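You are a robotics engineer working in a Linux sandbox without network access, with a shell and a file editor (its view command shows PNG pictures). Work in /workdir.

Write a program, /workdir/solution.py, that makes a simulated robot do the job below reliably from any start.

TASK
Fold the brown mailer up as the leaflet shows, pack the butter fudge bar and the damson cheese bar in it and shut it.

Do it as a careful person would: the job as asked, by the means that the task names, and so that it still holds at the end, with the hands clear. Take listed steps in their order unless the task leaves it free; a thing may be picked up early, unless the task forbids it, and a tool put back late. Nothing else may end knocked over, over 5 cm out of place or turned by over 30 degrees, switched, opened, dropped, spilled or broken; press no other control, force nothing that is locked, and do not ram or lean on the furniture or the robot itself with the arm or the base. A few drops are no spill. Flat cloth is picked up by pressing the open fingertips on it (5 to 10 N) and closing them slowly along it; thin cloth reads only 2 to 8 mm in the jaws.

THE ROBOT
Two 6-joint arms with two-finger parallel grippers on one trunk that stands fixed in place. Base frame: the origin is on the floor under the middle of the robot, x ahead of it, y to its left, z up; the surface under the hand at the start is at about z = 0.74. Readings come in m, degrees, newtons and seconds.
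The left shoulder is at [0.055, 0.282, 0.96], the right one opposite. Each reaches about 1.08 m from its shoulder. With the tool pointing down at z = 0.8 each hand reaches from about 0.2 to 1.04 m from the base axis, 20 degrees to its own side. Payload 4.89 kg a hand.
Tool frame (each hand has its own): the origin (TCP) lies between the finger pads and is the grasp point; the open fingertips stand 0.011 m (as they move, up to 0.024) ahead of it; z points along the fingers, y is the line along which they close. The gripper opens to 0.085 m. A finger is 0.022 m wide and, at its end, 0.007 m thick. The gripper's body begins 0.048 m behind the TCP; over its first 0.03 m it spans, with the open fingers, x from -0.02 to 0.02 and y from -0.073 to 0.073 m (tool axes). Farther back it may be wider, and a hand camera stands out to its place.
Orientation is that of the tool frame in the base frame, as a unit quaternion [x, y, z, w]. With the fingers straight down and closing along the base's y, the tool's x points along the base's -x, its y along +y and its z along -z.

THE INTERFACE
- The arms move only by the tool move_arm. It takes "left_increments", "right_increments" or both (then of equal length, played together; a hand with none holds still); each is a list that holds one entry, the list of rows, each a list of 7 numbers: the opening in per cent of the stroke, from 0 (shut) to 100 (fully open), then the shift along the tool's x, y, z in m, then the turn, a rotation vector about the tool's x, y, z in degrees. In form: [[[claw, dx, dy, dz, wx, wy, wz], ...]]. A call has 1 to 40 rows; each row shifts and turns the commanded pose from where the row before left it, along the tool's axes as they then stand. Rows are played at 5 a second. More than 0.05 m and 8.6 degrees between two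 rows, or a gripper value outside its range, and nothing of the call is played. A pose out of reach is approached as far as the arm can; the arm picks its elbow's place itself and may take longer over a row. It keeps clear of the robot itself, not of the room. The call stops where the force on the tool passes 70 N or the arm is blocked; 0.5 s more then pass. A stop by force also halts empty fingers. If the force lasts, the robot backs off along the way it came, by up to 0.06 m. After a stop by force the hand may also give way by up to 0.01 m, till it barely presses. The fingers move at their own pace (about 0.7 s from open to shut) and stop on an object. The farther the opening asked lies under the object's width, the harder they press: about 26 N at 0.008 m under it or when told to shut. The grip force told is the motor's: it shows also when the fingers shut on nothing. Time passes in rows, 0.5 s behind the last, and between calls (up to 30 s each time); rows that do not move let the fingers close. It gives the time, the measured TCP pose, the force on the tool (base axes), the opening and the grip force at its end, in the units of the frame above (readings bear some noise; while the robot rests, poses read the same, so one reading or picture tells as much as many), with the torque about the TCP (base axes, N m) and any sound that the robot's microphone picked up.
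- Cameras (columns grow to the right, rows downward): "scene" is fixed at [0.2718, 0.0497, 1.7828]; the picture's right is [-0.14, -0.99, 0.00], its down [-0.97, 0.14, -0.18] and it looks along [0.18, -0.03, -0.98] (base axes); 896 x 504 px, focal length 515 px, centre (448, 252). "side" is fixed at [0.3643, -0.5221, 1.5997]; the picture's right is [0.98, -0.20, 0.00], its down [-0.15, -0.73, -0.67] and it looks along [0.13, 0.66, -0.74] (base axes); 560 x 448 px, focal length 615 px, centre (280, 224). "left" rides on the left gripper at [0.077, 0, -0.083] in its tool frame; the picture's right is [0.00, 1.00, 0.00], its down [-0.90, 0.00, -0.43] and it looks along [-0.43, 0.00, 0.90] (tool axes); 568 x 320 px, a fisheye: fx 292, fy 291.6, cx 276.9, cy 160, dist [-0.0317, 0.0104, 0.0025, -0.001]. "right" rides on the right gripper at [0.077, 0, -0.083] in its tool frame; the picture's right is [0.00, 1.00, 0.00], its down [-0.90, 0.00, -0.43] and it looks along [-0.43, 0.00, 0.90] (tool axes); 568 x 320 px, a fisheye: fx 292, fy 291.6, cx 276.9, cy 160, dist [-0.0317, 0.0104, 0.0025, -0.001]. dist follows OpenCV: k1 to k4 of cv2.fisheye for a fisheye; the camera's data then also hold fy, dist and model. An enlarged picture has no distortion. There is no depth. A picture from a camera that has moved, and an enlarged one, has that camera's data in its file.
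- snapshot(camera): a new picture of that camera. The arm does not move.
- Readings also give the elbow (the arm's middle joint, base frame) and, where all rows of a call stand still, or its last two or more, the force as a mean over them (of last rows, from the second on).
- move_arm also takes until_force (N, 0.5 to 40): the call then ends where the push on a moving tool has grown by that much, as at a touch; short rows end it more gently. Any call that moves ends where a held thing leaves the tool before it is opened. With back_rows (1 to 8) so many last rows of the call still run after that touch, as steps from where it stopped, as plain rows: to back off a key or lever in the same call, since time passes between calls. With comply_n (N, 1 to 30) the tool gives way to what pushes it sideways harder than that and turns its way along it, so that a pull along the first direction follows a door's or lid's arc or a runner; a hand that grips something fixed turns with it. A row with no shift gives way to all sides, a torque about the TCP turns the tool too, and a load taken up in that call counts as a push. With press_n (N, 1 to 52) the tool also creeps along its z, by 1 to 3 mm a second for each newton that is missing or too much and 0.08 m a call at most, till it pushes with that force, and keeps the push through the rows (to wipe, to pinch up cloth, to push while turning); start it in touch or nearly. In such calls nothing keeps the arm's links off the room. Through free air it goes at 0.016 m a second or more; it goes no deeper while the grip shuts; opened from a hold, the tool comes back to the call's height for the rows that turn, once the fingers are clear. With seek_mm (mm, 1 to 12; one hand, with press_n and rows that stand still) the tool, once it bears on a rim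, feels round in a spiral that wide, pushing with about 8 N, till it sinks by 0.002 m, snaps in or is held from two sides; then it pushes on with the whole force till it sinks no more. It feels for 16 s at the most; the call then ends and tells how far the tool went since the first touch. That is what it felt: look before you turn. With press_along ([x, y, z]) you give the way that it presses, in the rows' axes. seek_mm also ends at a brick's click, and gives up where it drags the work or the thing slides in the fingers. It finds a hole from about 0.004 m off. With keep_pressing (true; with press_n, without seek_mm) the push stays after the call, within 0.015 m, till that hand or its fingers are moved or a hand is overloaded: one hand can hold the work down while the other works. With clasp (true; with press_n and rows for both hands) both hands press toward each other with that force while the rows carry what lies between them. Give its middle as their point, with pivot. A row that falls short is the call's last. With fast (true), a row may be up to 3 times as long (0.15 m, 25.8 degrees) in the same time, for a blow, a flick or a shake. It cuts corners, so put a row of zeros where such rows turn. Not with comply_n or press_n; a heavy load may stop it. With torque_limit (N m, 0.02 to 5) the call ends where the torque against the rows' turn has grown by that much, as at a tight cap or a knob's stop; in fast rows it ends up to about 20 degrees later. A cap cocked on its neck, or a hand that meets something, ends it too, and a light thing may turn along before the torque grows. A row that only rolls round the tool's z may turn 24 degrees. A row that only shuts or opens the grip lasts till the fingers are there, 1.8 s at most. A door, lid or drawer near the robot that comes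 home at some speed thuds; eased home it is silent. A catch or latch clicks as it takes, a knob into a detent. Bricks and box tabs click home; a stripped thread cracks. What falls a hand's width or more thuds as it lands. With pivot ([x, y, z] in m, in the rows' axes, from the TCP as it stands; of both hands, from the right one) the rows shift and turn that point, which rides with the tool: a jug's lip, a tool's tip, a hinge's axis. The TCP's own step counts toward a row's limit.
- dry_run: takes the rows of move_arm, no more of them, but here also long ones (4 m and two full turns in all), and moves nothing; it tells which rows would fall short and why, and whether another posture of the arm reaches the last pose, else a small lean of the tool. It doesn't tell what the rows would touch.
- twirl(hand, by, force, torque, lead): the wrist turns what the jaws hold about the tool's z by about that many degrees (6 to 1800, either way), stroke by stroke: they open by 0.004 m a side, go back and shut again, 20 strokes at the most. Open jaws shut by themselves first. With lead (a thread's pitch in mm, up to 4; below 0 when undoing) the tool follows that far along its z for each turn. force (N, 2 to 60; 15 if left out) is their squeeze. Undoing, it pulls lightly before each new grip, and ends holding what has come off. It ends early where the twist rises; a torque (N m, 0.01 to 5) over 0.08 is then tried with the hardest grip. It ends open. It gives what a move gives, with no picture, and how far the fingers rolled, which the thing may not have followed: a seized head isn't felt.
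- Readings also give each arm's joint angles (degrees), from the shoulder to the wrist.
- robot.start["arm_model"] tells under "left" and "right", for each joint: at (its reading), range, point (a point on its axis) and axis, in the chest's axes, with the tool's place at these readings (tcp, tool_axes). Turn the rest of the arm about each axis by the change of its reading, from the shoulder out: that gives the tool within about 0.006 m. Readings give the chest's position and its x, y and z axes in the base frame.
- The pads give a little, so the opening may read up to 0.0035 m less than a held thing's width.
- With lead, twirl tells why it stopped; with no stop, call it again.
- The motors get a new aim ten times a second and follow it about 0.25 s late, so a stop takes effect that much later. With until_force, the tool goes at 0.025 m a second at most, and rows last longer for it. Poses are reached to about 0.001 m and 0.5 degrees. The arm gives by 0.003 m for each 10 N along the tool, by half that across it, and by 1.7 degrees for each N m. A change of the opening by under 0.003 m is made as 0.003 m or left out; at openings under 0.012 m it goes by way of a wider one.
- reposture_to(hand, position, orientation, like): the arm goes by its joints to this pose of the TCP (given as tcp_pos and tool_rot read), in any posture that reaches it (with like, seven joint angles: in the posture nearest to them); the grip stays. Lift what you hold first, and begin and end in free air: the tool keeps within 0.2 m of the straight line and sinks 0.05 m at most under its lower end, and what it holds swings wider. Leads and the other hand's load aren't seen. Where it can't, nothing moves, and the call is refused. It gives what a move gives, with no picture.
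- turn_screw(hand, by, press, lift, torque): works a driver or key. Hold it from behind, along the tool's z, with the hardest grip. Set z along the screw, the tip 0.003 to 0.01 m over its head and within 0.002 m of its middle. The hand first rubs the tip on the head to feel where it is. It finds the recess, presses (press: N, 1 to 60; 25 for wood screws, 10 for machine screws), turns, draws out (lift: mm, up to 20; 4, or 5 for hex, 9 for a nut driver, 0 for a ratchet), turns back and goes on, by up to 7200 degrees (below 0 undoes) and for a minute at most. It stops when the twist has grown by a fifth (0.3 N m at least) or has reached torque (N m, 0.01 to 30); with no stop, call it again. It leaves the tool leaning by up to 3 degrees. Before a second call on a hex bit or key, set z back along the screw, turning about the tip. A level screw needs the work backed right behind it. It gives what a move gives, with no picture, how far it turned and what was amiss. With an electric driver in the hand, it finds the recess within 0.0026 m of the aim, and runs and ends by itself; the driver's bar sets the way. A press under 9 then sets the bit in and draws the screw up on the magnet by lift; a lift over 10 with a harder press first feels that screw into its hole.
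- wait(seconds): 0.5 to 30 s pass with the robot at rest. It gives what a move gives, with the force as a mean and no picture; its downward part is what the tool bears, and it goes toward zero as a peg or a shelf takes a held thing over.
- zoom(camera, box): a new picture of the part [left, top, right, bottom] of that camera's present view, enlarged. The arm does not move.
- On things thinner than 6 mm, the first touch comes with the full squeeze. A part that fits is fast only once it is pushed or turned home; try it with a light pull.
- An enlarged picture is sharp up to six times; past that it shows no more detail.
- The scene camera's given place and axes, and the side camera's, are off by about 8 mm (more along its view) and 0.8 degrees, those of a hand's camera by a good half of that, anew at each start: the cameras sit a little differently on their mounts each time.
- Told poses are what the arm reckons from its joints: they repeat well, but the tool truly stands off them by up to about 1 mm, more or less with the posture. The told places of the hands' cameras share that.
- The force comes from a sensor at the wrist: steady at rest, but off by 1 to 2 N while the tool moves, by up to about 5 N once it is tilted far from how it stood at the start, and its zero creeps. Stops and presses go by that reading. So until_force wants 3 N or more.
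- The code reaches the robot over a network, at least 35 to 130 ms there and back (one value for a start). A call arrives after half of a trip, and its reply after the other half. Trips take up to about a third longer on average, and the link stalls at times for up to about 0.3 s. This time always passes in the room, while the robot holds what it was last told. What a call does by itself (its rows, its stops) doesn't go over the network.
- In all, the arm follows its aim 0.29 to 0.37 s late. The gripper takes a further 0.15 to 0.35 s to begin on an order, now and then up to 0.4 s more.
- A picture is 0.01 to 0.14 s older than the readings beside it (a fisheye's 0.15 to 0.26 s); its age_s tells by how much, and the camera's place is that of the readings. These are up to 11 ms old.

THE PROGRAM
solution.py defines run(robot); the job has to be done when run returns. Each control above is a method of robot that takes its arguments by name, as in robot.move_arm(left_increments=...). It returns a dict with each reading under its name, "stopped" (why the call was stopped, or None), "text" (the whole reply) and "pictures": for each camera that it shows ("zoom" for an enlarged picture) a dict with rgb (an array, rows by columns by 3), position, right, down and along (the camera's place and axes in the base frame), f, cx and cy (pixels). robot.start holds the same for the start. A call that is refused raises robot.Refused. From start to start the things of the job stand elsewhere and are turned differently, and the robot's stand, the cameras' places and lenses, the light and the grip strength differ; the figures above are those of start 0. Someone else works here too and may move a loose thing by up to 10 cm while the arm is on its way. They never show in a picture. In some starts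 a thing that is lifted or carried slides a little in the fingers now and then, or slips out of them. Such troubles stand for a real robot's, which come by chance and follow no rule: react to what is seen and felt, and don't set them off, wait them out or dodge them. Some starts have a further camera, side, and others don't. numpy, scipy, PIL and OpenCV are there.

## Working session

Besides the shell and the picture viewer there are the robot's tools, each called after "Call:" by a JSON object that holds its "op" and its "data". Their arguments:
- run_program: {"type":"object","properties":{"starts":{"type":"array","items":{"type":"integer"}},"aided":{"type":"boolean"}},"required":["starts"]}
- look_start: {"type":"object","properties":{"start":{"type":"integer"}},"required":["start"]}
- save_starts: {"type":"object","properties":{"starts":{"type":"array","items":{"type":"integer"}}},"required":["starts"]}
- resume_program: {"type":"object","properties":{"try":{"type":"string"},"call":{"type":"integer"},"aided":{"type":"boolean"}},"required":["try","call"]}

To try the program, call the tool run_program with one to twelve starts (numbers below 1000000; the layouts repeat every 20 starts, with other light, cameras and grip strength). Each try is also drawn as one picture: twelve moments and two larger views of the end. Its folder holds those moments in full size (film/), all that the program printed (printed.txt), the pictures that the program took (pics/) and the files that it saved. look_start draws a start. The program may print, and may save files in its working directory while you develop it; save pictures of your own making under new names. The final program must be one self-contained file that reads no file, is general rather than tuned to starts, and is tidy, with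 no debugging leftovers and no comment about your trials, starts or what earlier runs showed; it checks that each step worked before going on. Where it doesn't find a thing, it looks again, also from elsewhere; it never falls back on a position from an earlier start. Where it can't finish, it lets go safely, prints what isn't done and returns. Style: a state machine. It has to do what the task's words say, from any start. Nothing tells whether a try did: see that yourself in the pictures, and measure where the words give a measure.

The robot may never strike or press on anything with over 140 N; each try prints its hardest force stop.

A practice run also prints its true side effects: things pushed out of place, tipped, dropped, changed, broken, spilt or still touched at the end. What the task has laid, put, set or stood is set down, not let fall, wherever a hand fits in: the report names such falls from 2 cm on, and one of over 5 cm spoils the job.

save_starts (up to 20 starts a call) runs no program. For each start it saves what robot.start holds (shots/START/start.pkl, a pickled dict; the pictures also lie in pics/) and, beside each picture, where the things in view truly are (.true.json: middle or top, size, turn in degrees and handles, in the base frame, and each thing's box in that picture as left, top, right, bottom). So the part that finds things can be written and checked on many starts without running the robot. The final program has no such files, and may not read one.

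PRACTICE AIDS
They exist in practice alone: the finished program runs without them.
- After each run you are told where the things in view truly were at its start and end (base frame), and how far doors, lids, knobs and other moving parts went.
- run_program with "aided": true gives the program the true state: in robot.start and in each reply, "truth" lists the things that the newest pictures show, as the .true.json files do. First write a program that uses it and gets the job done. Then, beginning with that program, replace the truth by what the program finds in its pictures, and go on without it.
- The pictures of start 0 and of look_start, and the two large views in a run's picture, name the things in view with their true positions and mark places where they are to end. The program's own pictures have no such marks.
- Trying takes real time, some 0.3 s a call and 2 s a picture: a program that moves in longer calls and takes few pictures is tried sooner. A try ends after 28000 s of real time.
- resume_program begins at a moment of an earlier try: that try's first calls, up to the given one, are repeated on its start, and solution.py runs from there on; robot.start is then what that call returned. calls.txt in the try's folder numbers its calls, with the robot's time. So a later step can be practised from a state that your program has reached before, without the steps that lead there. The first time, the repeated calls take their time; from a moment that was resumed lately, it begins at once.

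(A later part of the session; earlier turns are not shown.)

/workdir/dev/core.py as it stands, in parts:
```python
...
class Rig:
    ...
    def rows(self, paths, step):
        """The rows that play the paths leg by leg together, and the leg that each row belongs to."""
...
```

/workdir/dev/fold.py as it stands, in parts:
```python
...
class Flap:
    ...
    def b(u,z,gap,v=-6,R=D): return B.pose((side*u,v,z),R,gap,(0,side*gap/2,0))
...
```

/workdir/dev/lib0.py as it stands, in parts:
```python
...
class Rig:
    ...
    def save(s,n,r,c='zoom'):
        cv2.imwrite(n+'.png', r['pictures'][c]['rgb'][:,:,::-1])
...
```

Call:
{"op": "resume_program", "data": {"try": "026_start11", "call": 184, "aided": true}}

```text
start 11: the program ran to its end; ended at 499 s after 36 calls; force stops 0; side effects: none; picture: runs/027_start11/film.png
truly, at the start (base frame, m): brown mailer middle [0.483, -0.024, 0.741], turned -85.0 degrees; butter fudge bar middle [0.408, 0.266, 0.75], turned -41.0 degrees; brown mailer inside top [0.487, -0.024, 0.743], turned -85.0 degrees; damson cheese bar middle [0.669, -0.449, 0.75], turned 62.0 degrees; brown mailer left back ear middle [0.563, 0.1, 0.741], turned to 0.0 degrees (shut 90.0, open 0.0); brown mailer left wall top middle [0.468, 0.139, 0.741], turned to 0.0 degrees (shut 90.0, open 0.0); brown mailer left inner wall middle [0.465, 0.175, 0.741], turned to 0.0 degrees (shut 90.0, open 0.0); brown mailer left outer wall middle [0.472, 0.102, 0.741], turned to -0.0 degrees (shut 90.0, open 0.0); brown mailer left lid wing middle [0.656, 0.099, 0.741], turned to 0.0 degrees (shut 90.0, open 0.0); brown mailer left front ear middle [0.382, 0.083, 0.741], turned to -0.0 degrees (shut 90.0, open 0.0); brown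 mailer back wall middle [0.575, -0.016, 0.741], turned to -0.0 degrees (shut 90.0, open 0.0); brown mailer right inner wall middle [0.502, -0.224, 0.741], turned to 0.0 degrees (shut 90.0, open 0.0); brown mailer lid middle [0.666, -0.008, 0.741], turned to -0.0 degrees (shut 90.0, open 0.0); brown mailer right wall top middle [0.498, -0.188, 0.741], turned to 0.0 degrees (shut 90.0, open 0.0); brown mailer right back ear middle [0.585, -0.132, 0.741], turned to 0.0 degrees (shut 90.0, open 0.0); brown mailer front wall middle [0.391, -0.033, 0.741], turned to 0.0 degrees (shut 90.0, open 0.0)
truly, at the end (base frame, m): brown mailer middle [0.483, -0.025, 0.741], turned -85.0 degrees; butter fudge bar middle [0.481, 0.023, 0.753], turned 6.0 degrees; brown mailer inside top [0.487, -0.024, 0.743], turned -85.0 degrees; damson cheese bar middle [0.487, -0.042, 0.753], turned 5.0 degrees; brown mailer right wall top middle [0.491, -0.114, 0.809], turned to 85.4 degrees (shut 90.0, open 0.0); brown mailer right outer wall middle [0.491, -0.118, 0.775], turned to 89.6 degrees (shut 90.0, open 0.0); brown mailer right front ear middle [0.458, -0.117, 0.774], turned to 89.5 degrees (shut 90.0, open 0.0); brown mailer right inner wall middle [0.491, -0.111, 0.776], turned to 94.0 degrees (shut 90.0, open 0.0); brown mailer right lid wing middle [0.491, -0.106, 0.781], turned to 90.8 degrees (shut 90.0, open 0.0); brown mailer right back ear middle [0.523, -0.111, 0.773], turned to 89.5 degrees (shut 90.0, open 0.0); brown mailer left wall top middle [0.474, 0.065, 0.809], turned to 85.7 degrees (shut 90.0, open 0.0); brown mailer left outer wall middle [0.474, 0.068, 0.775], turned to 89.6 degrees (shut 90.0, open 0.0); brown mailer left front ear middle [0.441, 0.062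, 0.774], turned to 89.5 degrees (shut 90.0, open 0.0); brown mailer left lid wing middle [0.476, 0.057, 0.781], turned to 91.0 degrees (shut 90.0, open 0.0); brown mailer left inner wall middle [0.475, 0.061, 0.776], turned to 93.7 degrees (shut 90.0, open 0.0); brown mailer lid middle [0.483, -0.025, 0.806], turned to 91.2 degrees (shut 90.0, open 0.0)
truly, parts that move: brown mailer left back ear turns from 90 (shut) to 0 (open) degrees: 0 at the start, 0 to 89.8 on the way, 89.5 at the end; brown mailer left wall top turns from 90 (shut) to 0 (open) degrees: 0 at the start, 0 to 85.8 on the way, 85.7 at the end; brown mailer left inner wall turns from 90 (shut) to 0 (open) degrees: 0 at the start, 0 to 93.7 on the way, 93.7 at the end; brown mailer left outer wall turns from 90 (shut) to 0 (open) degrees: -0 at the start, -0 to 90.2 on the way, 89.6 at the end; brown mailer left lid wing turns from 90 (shut) to 0 (open) degrees: 0 at the start, 0 to 166.8 on the way, 91 at the end; brown mailer left front ear turns from 90 (shut) to 0 (open) degrees: -0 at the start, -0 to 89.8 on the way, 89.5 at the end; brown mailer back wall turns from 90 (shut) to 0 (open) degrees: -0 at the start, -0 to 91.1 on the way, 91.1 at the end; brown mailer right inner wall turns from 90 (shut) to 0 (open) degrees: 0 at the start, 0 to 94 on the way, 94 at the end
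 l(-61,46,118) o50 [rF36] | LLW127 RLW91 @0,-0,2 y0 b(-47,3,13 y1) d(18,3,13 y0) 
460s l(-40,55,118) F2.3,0.5,-0.6 o14 [rF36] | LLW167 L-2 RLW91 TF52 @0,-0,1 y0 b(-47,3,13 y1) d(18,3,13 y0) 
466s l(-188,21,152) F1.5,1.0,-0.6 o82 [rF36] | BW90 FW90 LLW91 RLW91 @0,-0,1 y0 b(-47,3,13 y1) d(18,3,13 y0) 
469s l(-230,-24,201) o56 [rF36] | BW90 FW90 LLW91 RLW91 TF52 @0,-0,1 y0 b(-47,3,13 y1) d(18,3,13 y0) 
  peek wing BW90 FW90 LLW91 RLW91 TF52 @0,-0,1 y0 b(-47,3,13 y1) d(18,3,13 y0)
473s l(-0,40,226) o56 [rF36] | BW90 FW90 LLW91 RLW91 TF52 @1,1,1 y0 b(-47,3,13 y1) d(18,3,13 y0) 
476s l(0,33,166) F1.9,-0.5,2.1 o56 [rF36] | BW90 FW90 LLW91 L5 RLW91 TF109 @1,1,1 y0 b(-47,3,13 y1) d(18,3,13 y0) 
478s l(-1,8,144) e-1,0,2 F1.0,1.2,3.6 o57 [rF36] | BW91 FW90 LLW91 L16 RLW91 TF113 @1,1,1 y0 b(-47,3,13 y1) d(18,3,13 y0) 
480s l(0,-10,118) e0,-0,3 F1.0,-1.3,6.0 o57 [rF36] | BW91 FW90 LLW91 L39 RLW91 TF112 @1,1,1 y0 b(-47,3,13 y1) d(18,3,13 y0) 
482s l(-0,-16,106) e-0,-1,3 F1.7,-1.6,6.9 o57 [rF36] | BW91 FW90 LLW91 L51 RLW91 TF111 @1,1,1 y0 b(-47,3,13 y1) d(18,3,13 y0) 
484s l(0,-19,97) e0,-0,3 F0.8,-1.7,7.1 o58 [rF36] | BW91 FW90 LLW91 L61 RLW91 TF113 @1,1,1 y0 b(-47,3,13 y1) d(18,3,13 y0) 
  peek entry BW91 FW90 LLW91 L61 RLW91 TF113 @1,1,1 y0 b(-47,3,13 y1) d(18,3,13 y0)
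488s l(-0,-48,73) F-0.0,-0.5,1.8 o56 [rF36] | FW89 LLW91 L88 RLW91 TF91 @1,1,1 y0 b(-47,3,13 y1) d(18,3,13 y0) 
488s l(-0,-48,73) F-0.0,-0.5,1.8 o56 [rF36] | FW89 LLW91 L88 RLW91 TF91 @1,1,1 y0 b(-47,3,13 y1) d(18,3,13 y0) 
489s l(0,-48,71) F0.7,-0.7,1.4 o56 [rF36] | FW89 LLW91 L90 RLW91 TF90 @1,1,1 y0 b(-47,3,13 y1) d(18,3,13 y0) 
490s l(0,-48,69) F0.5,0.1,4.1 o56 [rF36] | FW89 LLW91 L91 RLW91 TF88 @1,1,1 y0 b(-47,3,13 y1) d(18,3,13 y0) 
491s l(0,-46,68) e0,1,4 F0.2,1.2,8.6 o57 [rF36] | FW89 LLW91 L91 RLW91 TF88 @1,1,1 y0 b(-47,3,13 y1) d(18,3,13 y0) 
492s l(0,-45,67) e0,3,6 F-0.1,3.5,12.8 o57 [rF36] | FW89 LLW91 L91 RLW91 TF88 @1,1,1 y0 b(-47,3,13 y1) d(18,3,13 y0) 
  peek shut FW89 LLW91 L91 RLW91 TF88 @1,1,1 y0 b(-47,3,13 y1) d(18,3,13 y0)
494s l(-0,-47,149) o56 [rF36] | BW91 FW89 LLW91 L91 RLW91 TF88 @1,1,1 y0 b(-47,3,13 y1) d(18,3,13 y0) 
496s l(-230,-24,199) o56 [rF36] | BW91 FW89 LLW91 L91 RLW91 TF88 @1,1,1 y0 b(-47,3,13 y1) d(18,3,13 y0) 
499s r(216,-21,124) F0.1,-1.2,-1.8 o50 | LLW91 L91 RLW91 @1,1,1 y0 b(-47,3,13 y1) d(18,3,13 y0) 
499s r(216,-21,124) F0.1,-1.2,-1.8 o50 | LLW91 L91 RLW91 @1,1,1 y0 b(-47,3,13 y1) d(18,3,13 y0) 
  peek end LLW91 L91 RLW91 @1,1,1 y0 b(-47,3,13 y1) d(18,3,13 y0)
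```

```bash
cd /workdir
tail -3 runs/027_start11/calls.txt; python3 -c "
from PIL import Image; import glob
f=sorted(glob.glob('runs/027_start11/pics/*zoom.png'))[-1]; Image.open(f).save('pics/a.png')"; nproc; free -g | head -2
```

```text
218 497.6 s move_arm
219 498.9 s move_arm
220 498.9 s zoom
2
               total        used        free      shared  buff/cache   available
Mem:               3           0           3           0           0           3
```

View /workdir/pics/a.png

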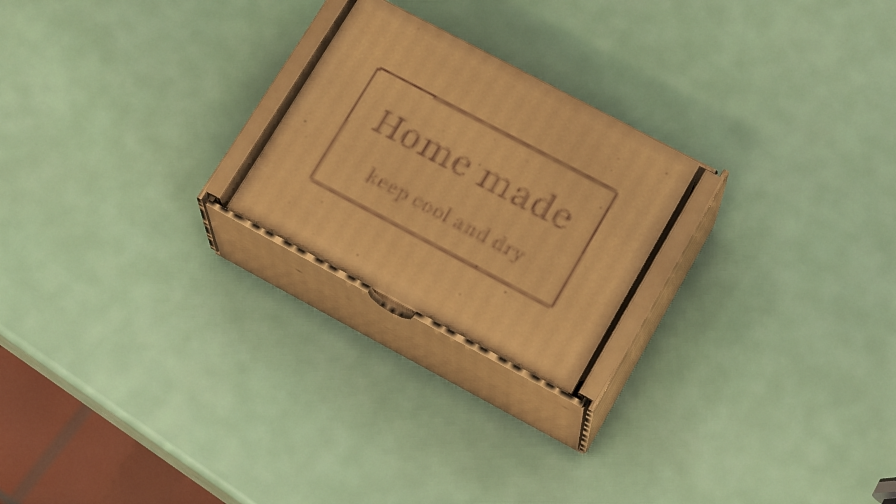

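```bash
cd /workdir; cat > dev/lay.py <<'E'
import pickle,json,numpy as np,cv2
tiles=[]
for s in range(20):
    S=pickle.load(open(f'shots/{s}/start.pkl','rb')); P=S['pictures']['scene']
    if s<3: print(S['chest position'],[ (k,np.round(v,3)) for k,v in P.items() if k!='rgb'][:0], list(S.keys())[-8:])
    xs=np.arange(1.2,0.05,-.005); ys=np.arange(.75,-.75,-.005)
    X,Y=np.meshgrid(xs,ys,indexing='ij'); d=np.stack([X,Y,0*X+.74],-1)-P['position']
    z=d@P['along']; mx=P['cx']+P['f']*(d@P['right'])/z; my=P['cy']+P['f']*(d@P['down'])/z
    im=cv2.remap(np.ascontiguousarray(P['rgb']),mx.astype('f4'),my.astype('f4'),cv2.INTER_LINEAR)
    for x in(.3,.5,.7,.9): cv2.line(im,(0,int((1.2-x)/.005)),(12,int((1.2-x)/.005)),(255,255,0),1)
    cv2.line(im,(150,215),(150,230),(255,255,0),1)
    cv2.putText(im,str(s),(14,20),0,.6,(255,255,255),2); tiles.append(im)
im=np.vstack([np.hstack(tiles[i*5:i*5+5]) for i in range(4)]); cv2.imwrite('pics/a.png',im[...,::-1])
for h in('left','right'): print(h,[(j['range']) for j in S['arm_model'][h]['joints']] if 'joints' in S['arm_model'][h] else S['arm_model'][h])
E
python3 dev/lay.py
```

```text
[-0.0001, 0.0001, 0.9601] [] ['right_opening', 'right_gripper_force', 'right_joint angles', 'right_elbow', 'chest position', 'chest axes', 'pictures', 'arm_model']
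[-0.0001, 0.0, 0.9601] [] ['right_opening', 'right_gripper_force', 'right_joint angles', 'right_elbow', 'chest position', 'chest axes', 'pictures', 'arm_model']
[0.0, -0.0, 0.9599] [] ['right_opening', 'right_gripper_force', 'right_joint angles', 'right_elbow', 'chest position', 'chest axes', 'pictures', 'arm_model']
left {'at': [20.49, 15.35, 0.0, 96.64, 111.97, 89.98, 20.52], 'range': [[-170.0, 170.0], [-95.0, 112.0], [0.0, 0.0], [2.0, 164.0], [-66.0, 273.0], [-170.0, 170.0], [-175.0, 175.0]], 'point': [[0.06, 0.42, 0.0], [0.0117, 0.2907, 0.0], [0.0117, 0.2907, 0.0], [0.163, 0.3741, 0.4098], [0.5034, 0.2468, 0.263], [0.459, 0.1279, 0.263], [0.5526, 0.0929, 0.1629]], 'axis': [[0.0, 0.0, -1.0], [0.35, 0.9368, 0.0], [0.0, 0.0, 0.0], [0.35, 0.9368, 0.0], [-0.35, -0.9368, 0.0], [0.9368, -0.35, -0.0004], [0.0006, 0.0002, 1.0]], 'slides': [False, False, False, False, False, False, False], 'tcp': [0.5525, 0.0928, 0.0209], 'tool_axes': [[-1.0, -0.0005, 0.0006], [-0.0005, 1.0, -0.0002], [-0.0006, -0.0002, -1.0]]}
right {'at': [-5.07, 9.83, 0.0, 97.71, 107.54, 90.02, -5.09], 'range': [[-170.0, 170.0], [-95.0, 112.0], [0.0, 0.0], [2.0, 164.0], [-66.0, 273.0], [-170.0, 170.0], [-175.0, 175.0]], 'point': [[0.06, -0.42, 0.0], [0.0722, -0.2825, 0.0], [0.0722, -0.2825, 0.0], [0.1329, -0.4194, 0.4188], [0.5052, -0.4525, 0.3006], [0.5164, -0.326, 0.3006], [0.616, -0.3349, 0.2006]], 'axis': [[0.0, 0.0, 1.0], [0.0884, 0.9961, 0.0], [0.0, 0.0, 0.0], [0.0884, 0.9961, 0.0], [-0.0884, -0.9961, 0.0], [-0.9961, 0.0884, 0.0001], [-0.0001, -0.0004, -1.0]], 'slides': [False, False, False, False, False, False, False], 'tcp': [0.616, -0.3349, 0.0585], 'tool_axes': [[-1.0, -0.0003, 0.0001], [-0.0003, 1.0, -0.0004], [-0.0001, -0.0004, -1.0]]}
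```

View /workdir/pics/a.png

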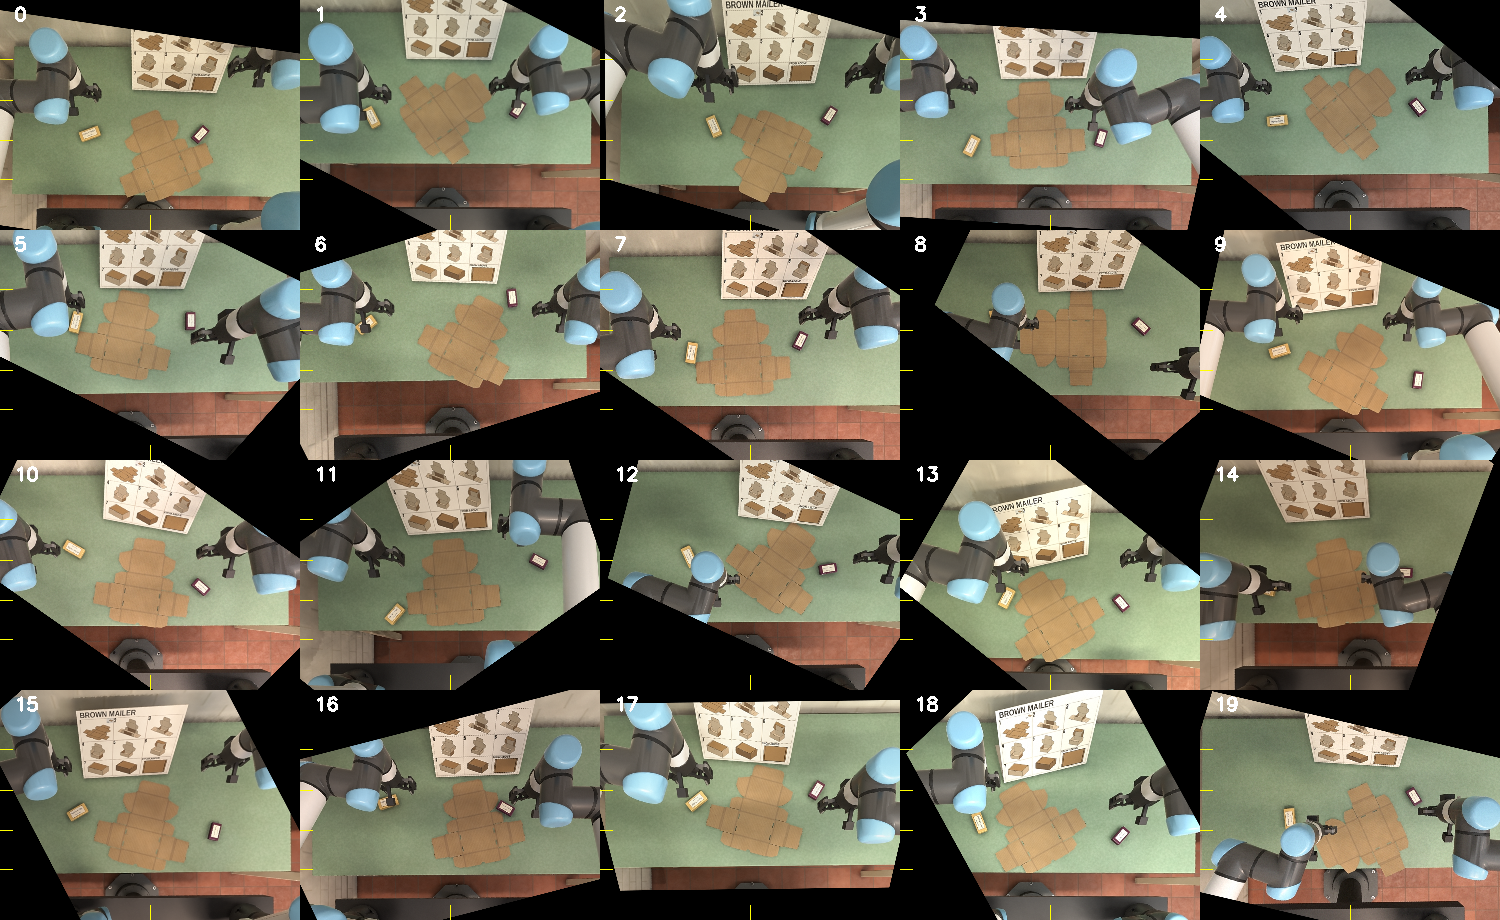

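```bash
cd /workdir
cat > dev/col.py <<'E'
import pickle,json,numpy as np,cv2,glob
def proj(P,pts):
    d=np.asarray(pts)-P['position']; x,y,z=d@P['right'],d@P['down'],d@P['along']
    if 'dist' in P:
        r=np.hypot(x,y); t=np.arctan2(r,z); k=P['dist']; td=t*(1+k[0]*t**2+k[1]*t**4+k[2]*t**6+k[3]*t**8)
        return np.c_[P['cx']+P['f']*x*td/r,P['cy']+P['fy']*y*td/r]
    return np.c_[P['cx']+P['f']*x/z,P['cy']+P['f']*y/z]
import matplotlib; matplotlib.use('Agg'); import matplotlib.pyplot as plt
fig,ax=plt.subplots(2,4,figsize=(16,8)); ax=ax.ravel(); H=0; rows=[]
for s in range(20):
    S=pickle.load(open(f'shots/{s}/start.pkl','rb'))
    if s==0: print({c:{k:(v if np.size(v)<5 else 0) for k,v in P.items() if k not in('position','right','down','along')} for c,P in S['pictures'].items()})
    for c,P in S['pictures'].items():
        im=cv2.GaussianBlur(P['rgb'].astype('f4'),(0,0),1)+4; a=np.log(im[...,0]/im[...,1]); b=np.log(im[...,1]/im[...,2])
        g=(a<-.04)&(b>.1)&(im[...,1]>50); a0,b0=np.median(a[g]),np.median(b[g]); rows.append((c,a0,b0,np.median(im[g][:,1]),g.mean()))
        h=np.histogram2d((b-b0).ravel(),(a-a0).ravel(),120,[[-1,1],[-.5,1.5]])[0]; H=H+h
        if s in(0,8,14) and c in('scene','left'): ax[2+[0,8,14].index(s)*2+(c=='left')].imshow(np.log1p(h),origin='lower',extent=(-.5,1.5,-1,1))
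ax[0].imshow(np.log1p(H),origin='lower',extent=(-.5,1.5,-1,1))
R=np.array([r[1:] for r in rows]); ax[1].scatter(R[:,0],R[:,1],c=R[:,2]); print(R.min(0),R.max(0))
plt.tight_layout(); plt.savefig('pics/a.png',dpi=80)
E
python3 dev/col.py; python3 -c "
from PIL import Image
im=Image.new('RGB',(1136,960))
for i,(s,c) in enumerate(((0,'left'),(8,'left'),(14,'right'),(6,'left'),(13,'left'),(3,'right'))): im.paste(Image.open(f'shots/{s}/pics/000_{c}.png'),(568*(i%2),320*(i//2)))
im.save('pics/b.png')"
```

```text
Traceback (most recent call last):
  File "/workdir/dev/col.py", line 8, in <module>
    import matplotlib; matplotlib.use('Agg'); import matplotlib.pyplot as plt
    ^^^^^^^^^^^^^^^^^
ModuleNotFoundError: No module named 'matplotlib'
```

View /workdir/pics/a.png

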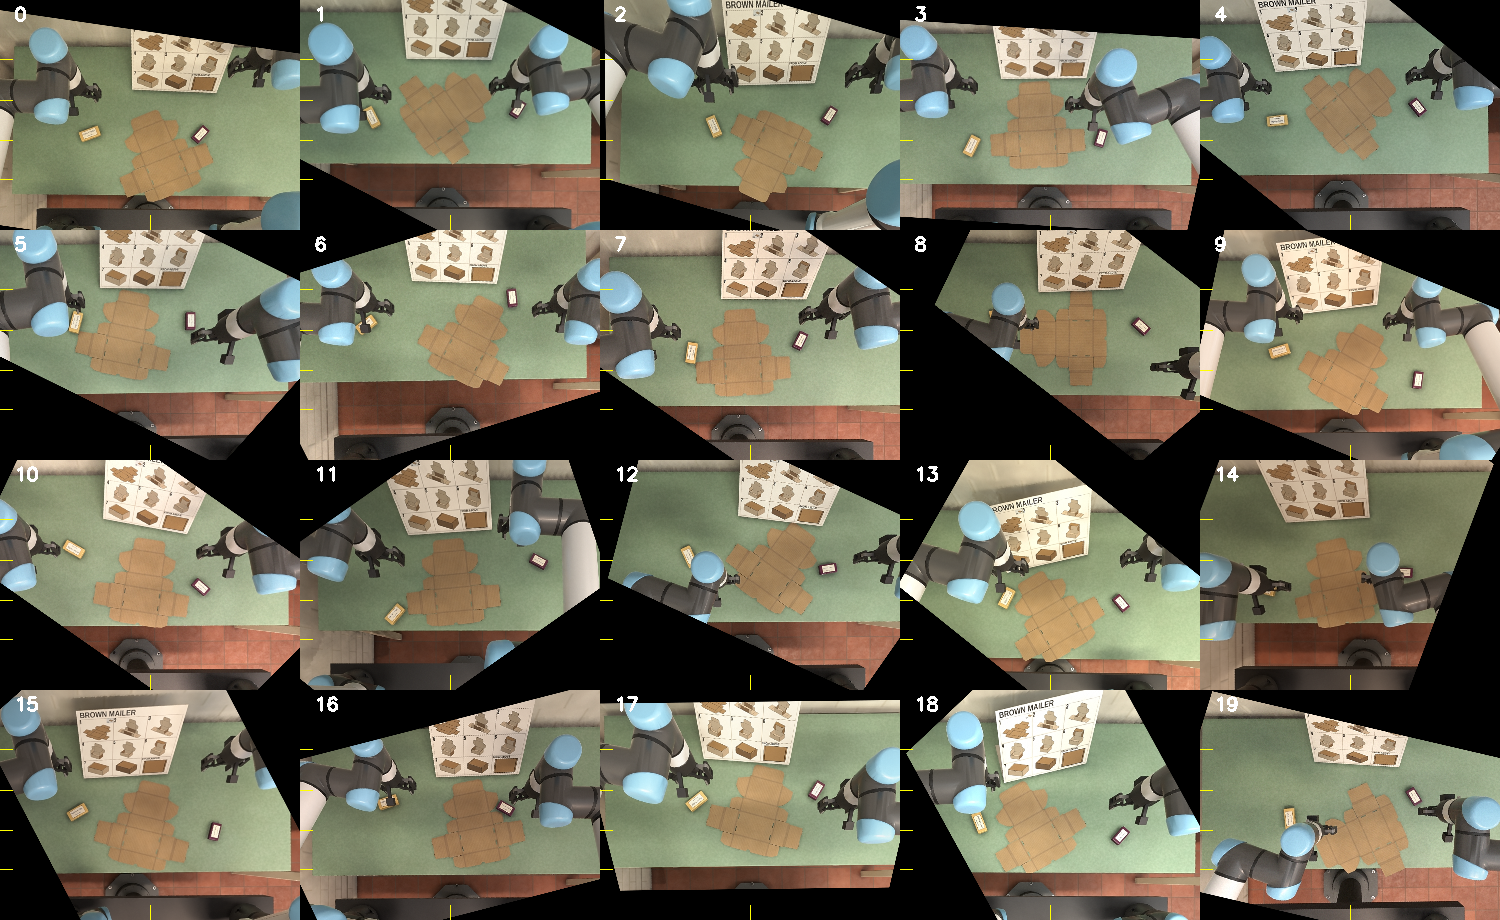

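View /workdir/pics/b.png

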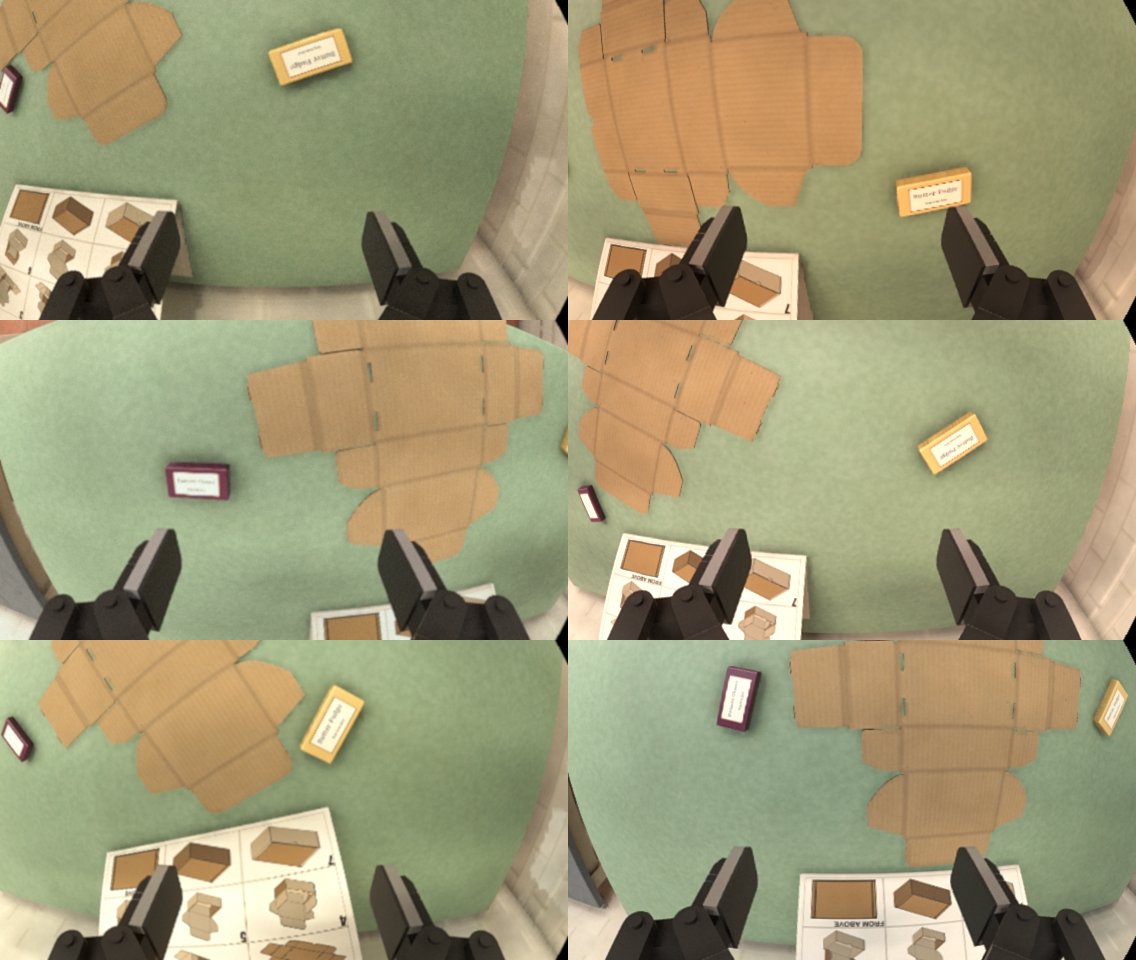

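```bash
cd /workdir; cat > dev/col.py <<'E'
import pickle,json,numpy as np,cv2,glob,collections
def proj(P,pts):
    d=np.asarray(pts)-P['position']; x,y,z=d@P['right'],d@P['down'],d@P['along']
    if 'dist' in P:
        r=np.hypot(x,y); t=np.arctan2(r,z); k=P['dist']; td=t*(1+k[0]*t**2+k[1]*t**4+k[2]*t**6+k[3]*t**8)
        return np.c_[P['cx']+P['f']*x*td/r,P['cy']+P['fy']*y*td/r]
    return np.c_[P['cx']+P['f']*x/z,P['cy']+P['f']*y/z]
R=collections.defaultdict(list)
for s in range(20):
    S=pickle.load(open(f'shots/{s}/start.pkl','rb'))
    if s==0: print({c:{k:v for k,v in P.items() if k not in('rgb','position','right','down','along')} for c,P in S['pictures'].items() if c in('scene','left')})
    for c,P in S['pictures'].items():
        im=cv2.GaussianBlur(P['rgb'].astype('f4'),(0,0),.7)+4; a=np.log(im[...,0]/im[...,1]); b=np.log(im[...,1]/im[...,2]); l=np.log(im[...,1])
        g=(b-2*a>.25)&(a<0)&(b>0)&(im[...,1]>50); a0,b0,l0=np.median(a[g]),np.median(b[g]),np.median(l[g]); R['table abs'].append((a0,b0,np.exp(l0)))
        F=np.dstack([a-a0,b-b0,l-l0]); R['table lo'].append(np.percentile(F[g],2,axis=0)); R['table hi'].append(np.percentile(F[g],98,axis=0))
        T=json.load(open(f'shots/{s}/pics/000_{c}.true.json'))
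        for t in T:
            if t['name'].endswith(' bar') or t['name']=='brown mailer':
                if 'box' not in t: continue
                x0,y0,x1,y1=t['box']; f=F[max(y0,0):y1,max(x0,0):x1].reshape(-1,3)
                if t['name']=='brown mailer':
                    m=(f[:,0]>.3)&(f[:,1]>0)
                    if m.sum()>300: R['card'].append(np.median(f[m],0)); R['card lo'].append(np.percentile(f[m],3,axis=0)); R['card hi'].append(np.percentile(f[m],97,axis=0))
                elif len(f)>1500:
                    m=f[:,0]>.2; f=f[m]
                    if len(f)<600: continue
                    k=f[:,1] if 'fudge' in t['name'] else f[:,0]
                    R[t['name']].append(np.median(f[k>np.percentile(k,70)],0)); R[t['name']+' label'].append(np.median(f[k<np.percentile(k,25)],0))
        if c=='scene':
            for n,p in(('floor',[.3,-.3,0]),):
                x,y=proj(P,[p])[0].astype(int)
                if 0<x<890 and 0<y<500 and F[y,x,0]>.5: R[n].append(F[y,x])
for k,v in R.items(): v=np.array(v); print(f'{k:26}',len(v),*(np.round(np.percentile(v,q,axis=0),2) for q in(0,50,100)))
E
python3 dev/col.py
```

```text
{'scene': {'f': 514.6, 'cx': 448.0, 'cy': 252.0, 'age_s': 0.067}, 'left': {'f': 292.0, 'cx': 276.9, 'cy': 160.0, 'fy': 291.6, 'dist': array([-0.0317,  0.0104,  0.0025, -0.001 ]), 'model': 'fisheye', 'age_s': 0.212}}Traceback (most recent call last):
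  File "/workdir/dev/col.py", line 18, in <module>
    if t['name'].endswith(' bar') or t['name']=='brown mailer':
       ~^^^^^^^^
TypeError: string indices must be integers, not 'str'
```

```bash
cd /workdir; sed -i "s/        for t in T:/        for t in T['things']:/" dev/col.py; python3 dev/col.py | tail -n +2
```

```text
table abs                  80 [ -0.14   0.19 122.28] [-9.0000e-02  2.4000e-01  1.5315e+02] [ -0.     0.32 208.35]
table lo                   80 [-0.09 -0.23 -0.77] [-0.02 -0.04 -0.29] [-0.01 -0.02 -0.16]
table hi                   80 [0.   0.02 0.1 ] [0.03 0.03 0.2 ] [0.08 0.06 0.35]
card                       80 [ 0.3   0.09 -0.24] [ 0.31  0.11 -0.1 ] [0.34 0.14 0.08]
card lo                    80 [ 0.3   0.06 -0.69] [ 0.3   0.09 -0.21] [ 0.33  0.11 -0.  ]
card hi                    80 [ 0.31  0.11 -0.16] [ 0.33  0.13 -0.03] [0.39 0.2  0.16]
butter fudge bar           46 [ 0.25  0.24 -0.6 ] [0.31 0.27 0.14] [0.33 0.35 0.26]
butter fudge bar label     46 [ 0.22 -0.03 -0.87] [0.25 0.09 0.16] [0.27 0.16 0.29]
floor                      8 [ 0.54  0.   -0.85] [ 0.56  0.03 -0.72] [ 0.64  0.06 -0.66]
damson cheese bar          45 [ 0.3  -0.54 -1.25] [ 0.66 -0.43 -0.99] [0.83 0.12 0.01]
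damson cheese bar label    45 [ 0.24 -0.2  -0.65] [ 0.27 -0.15 -0.36] [0.36 0.1  0.06]
```

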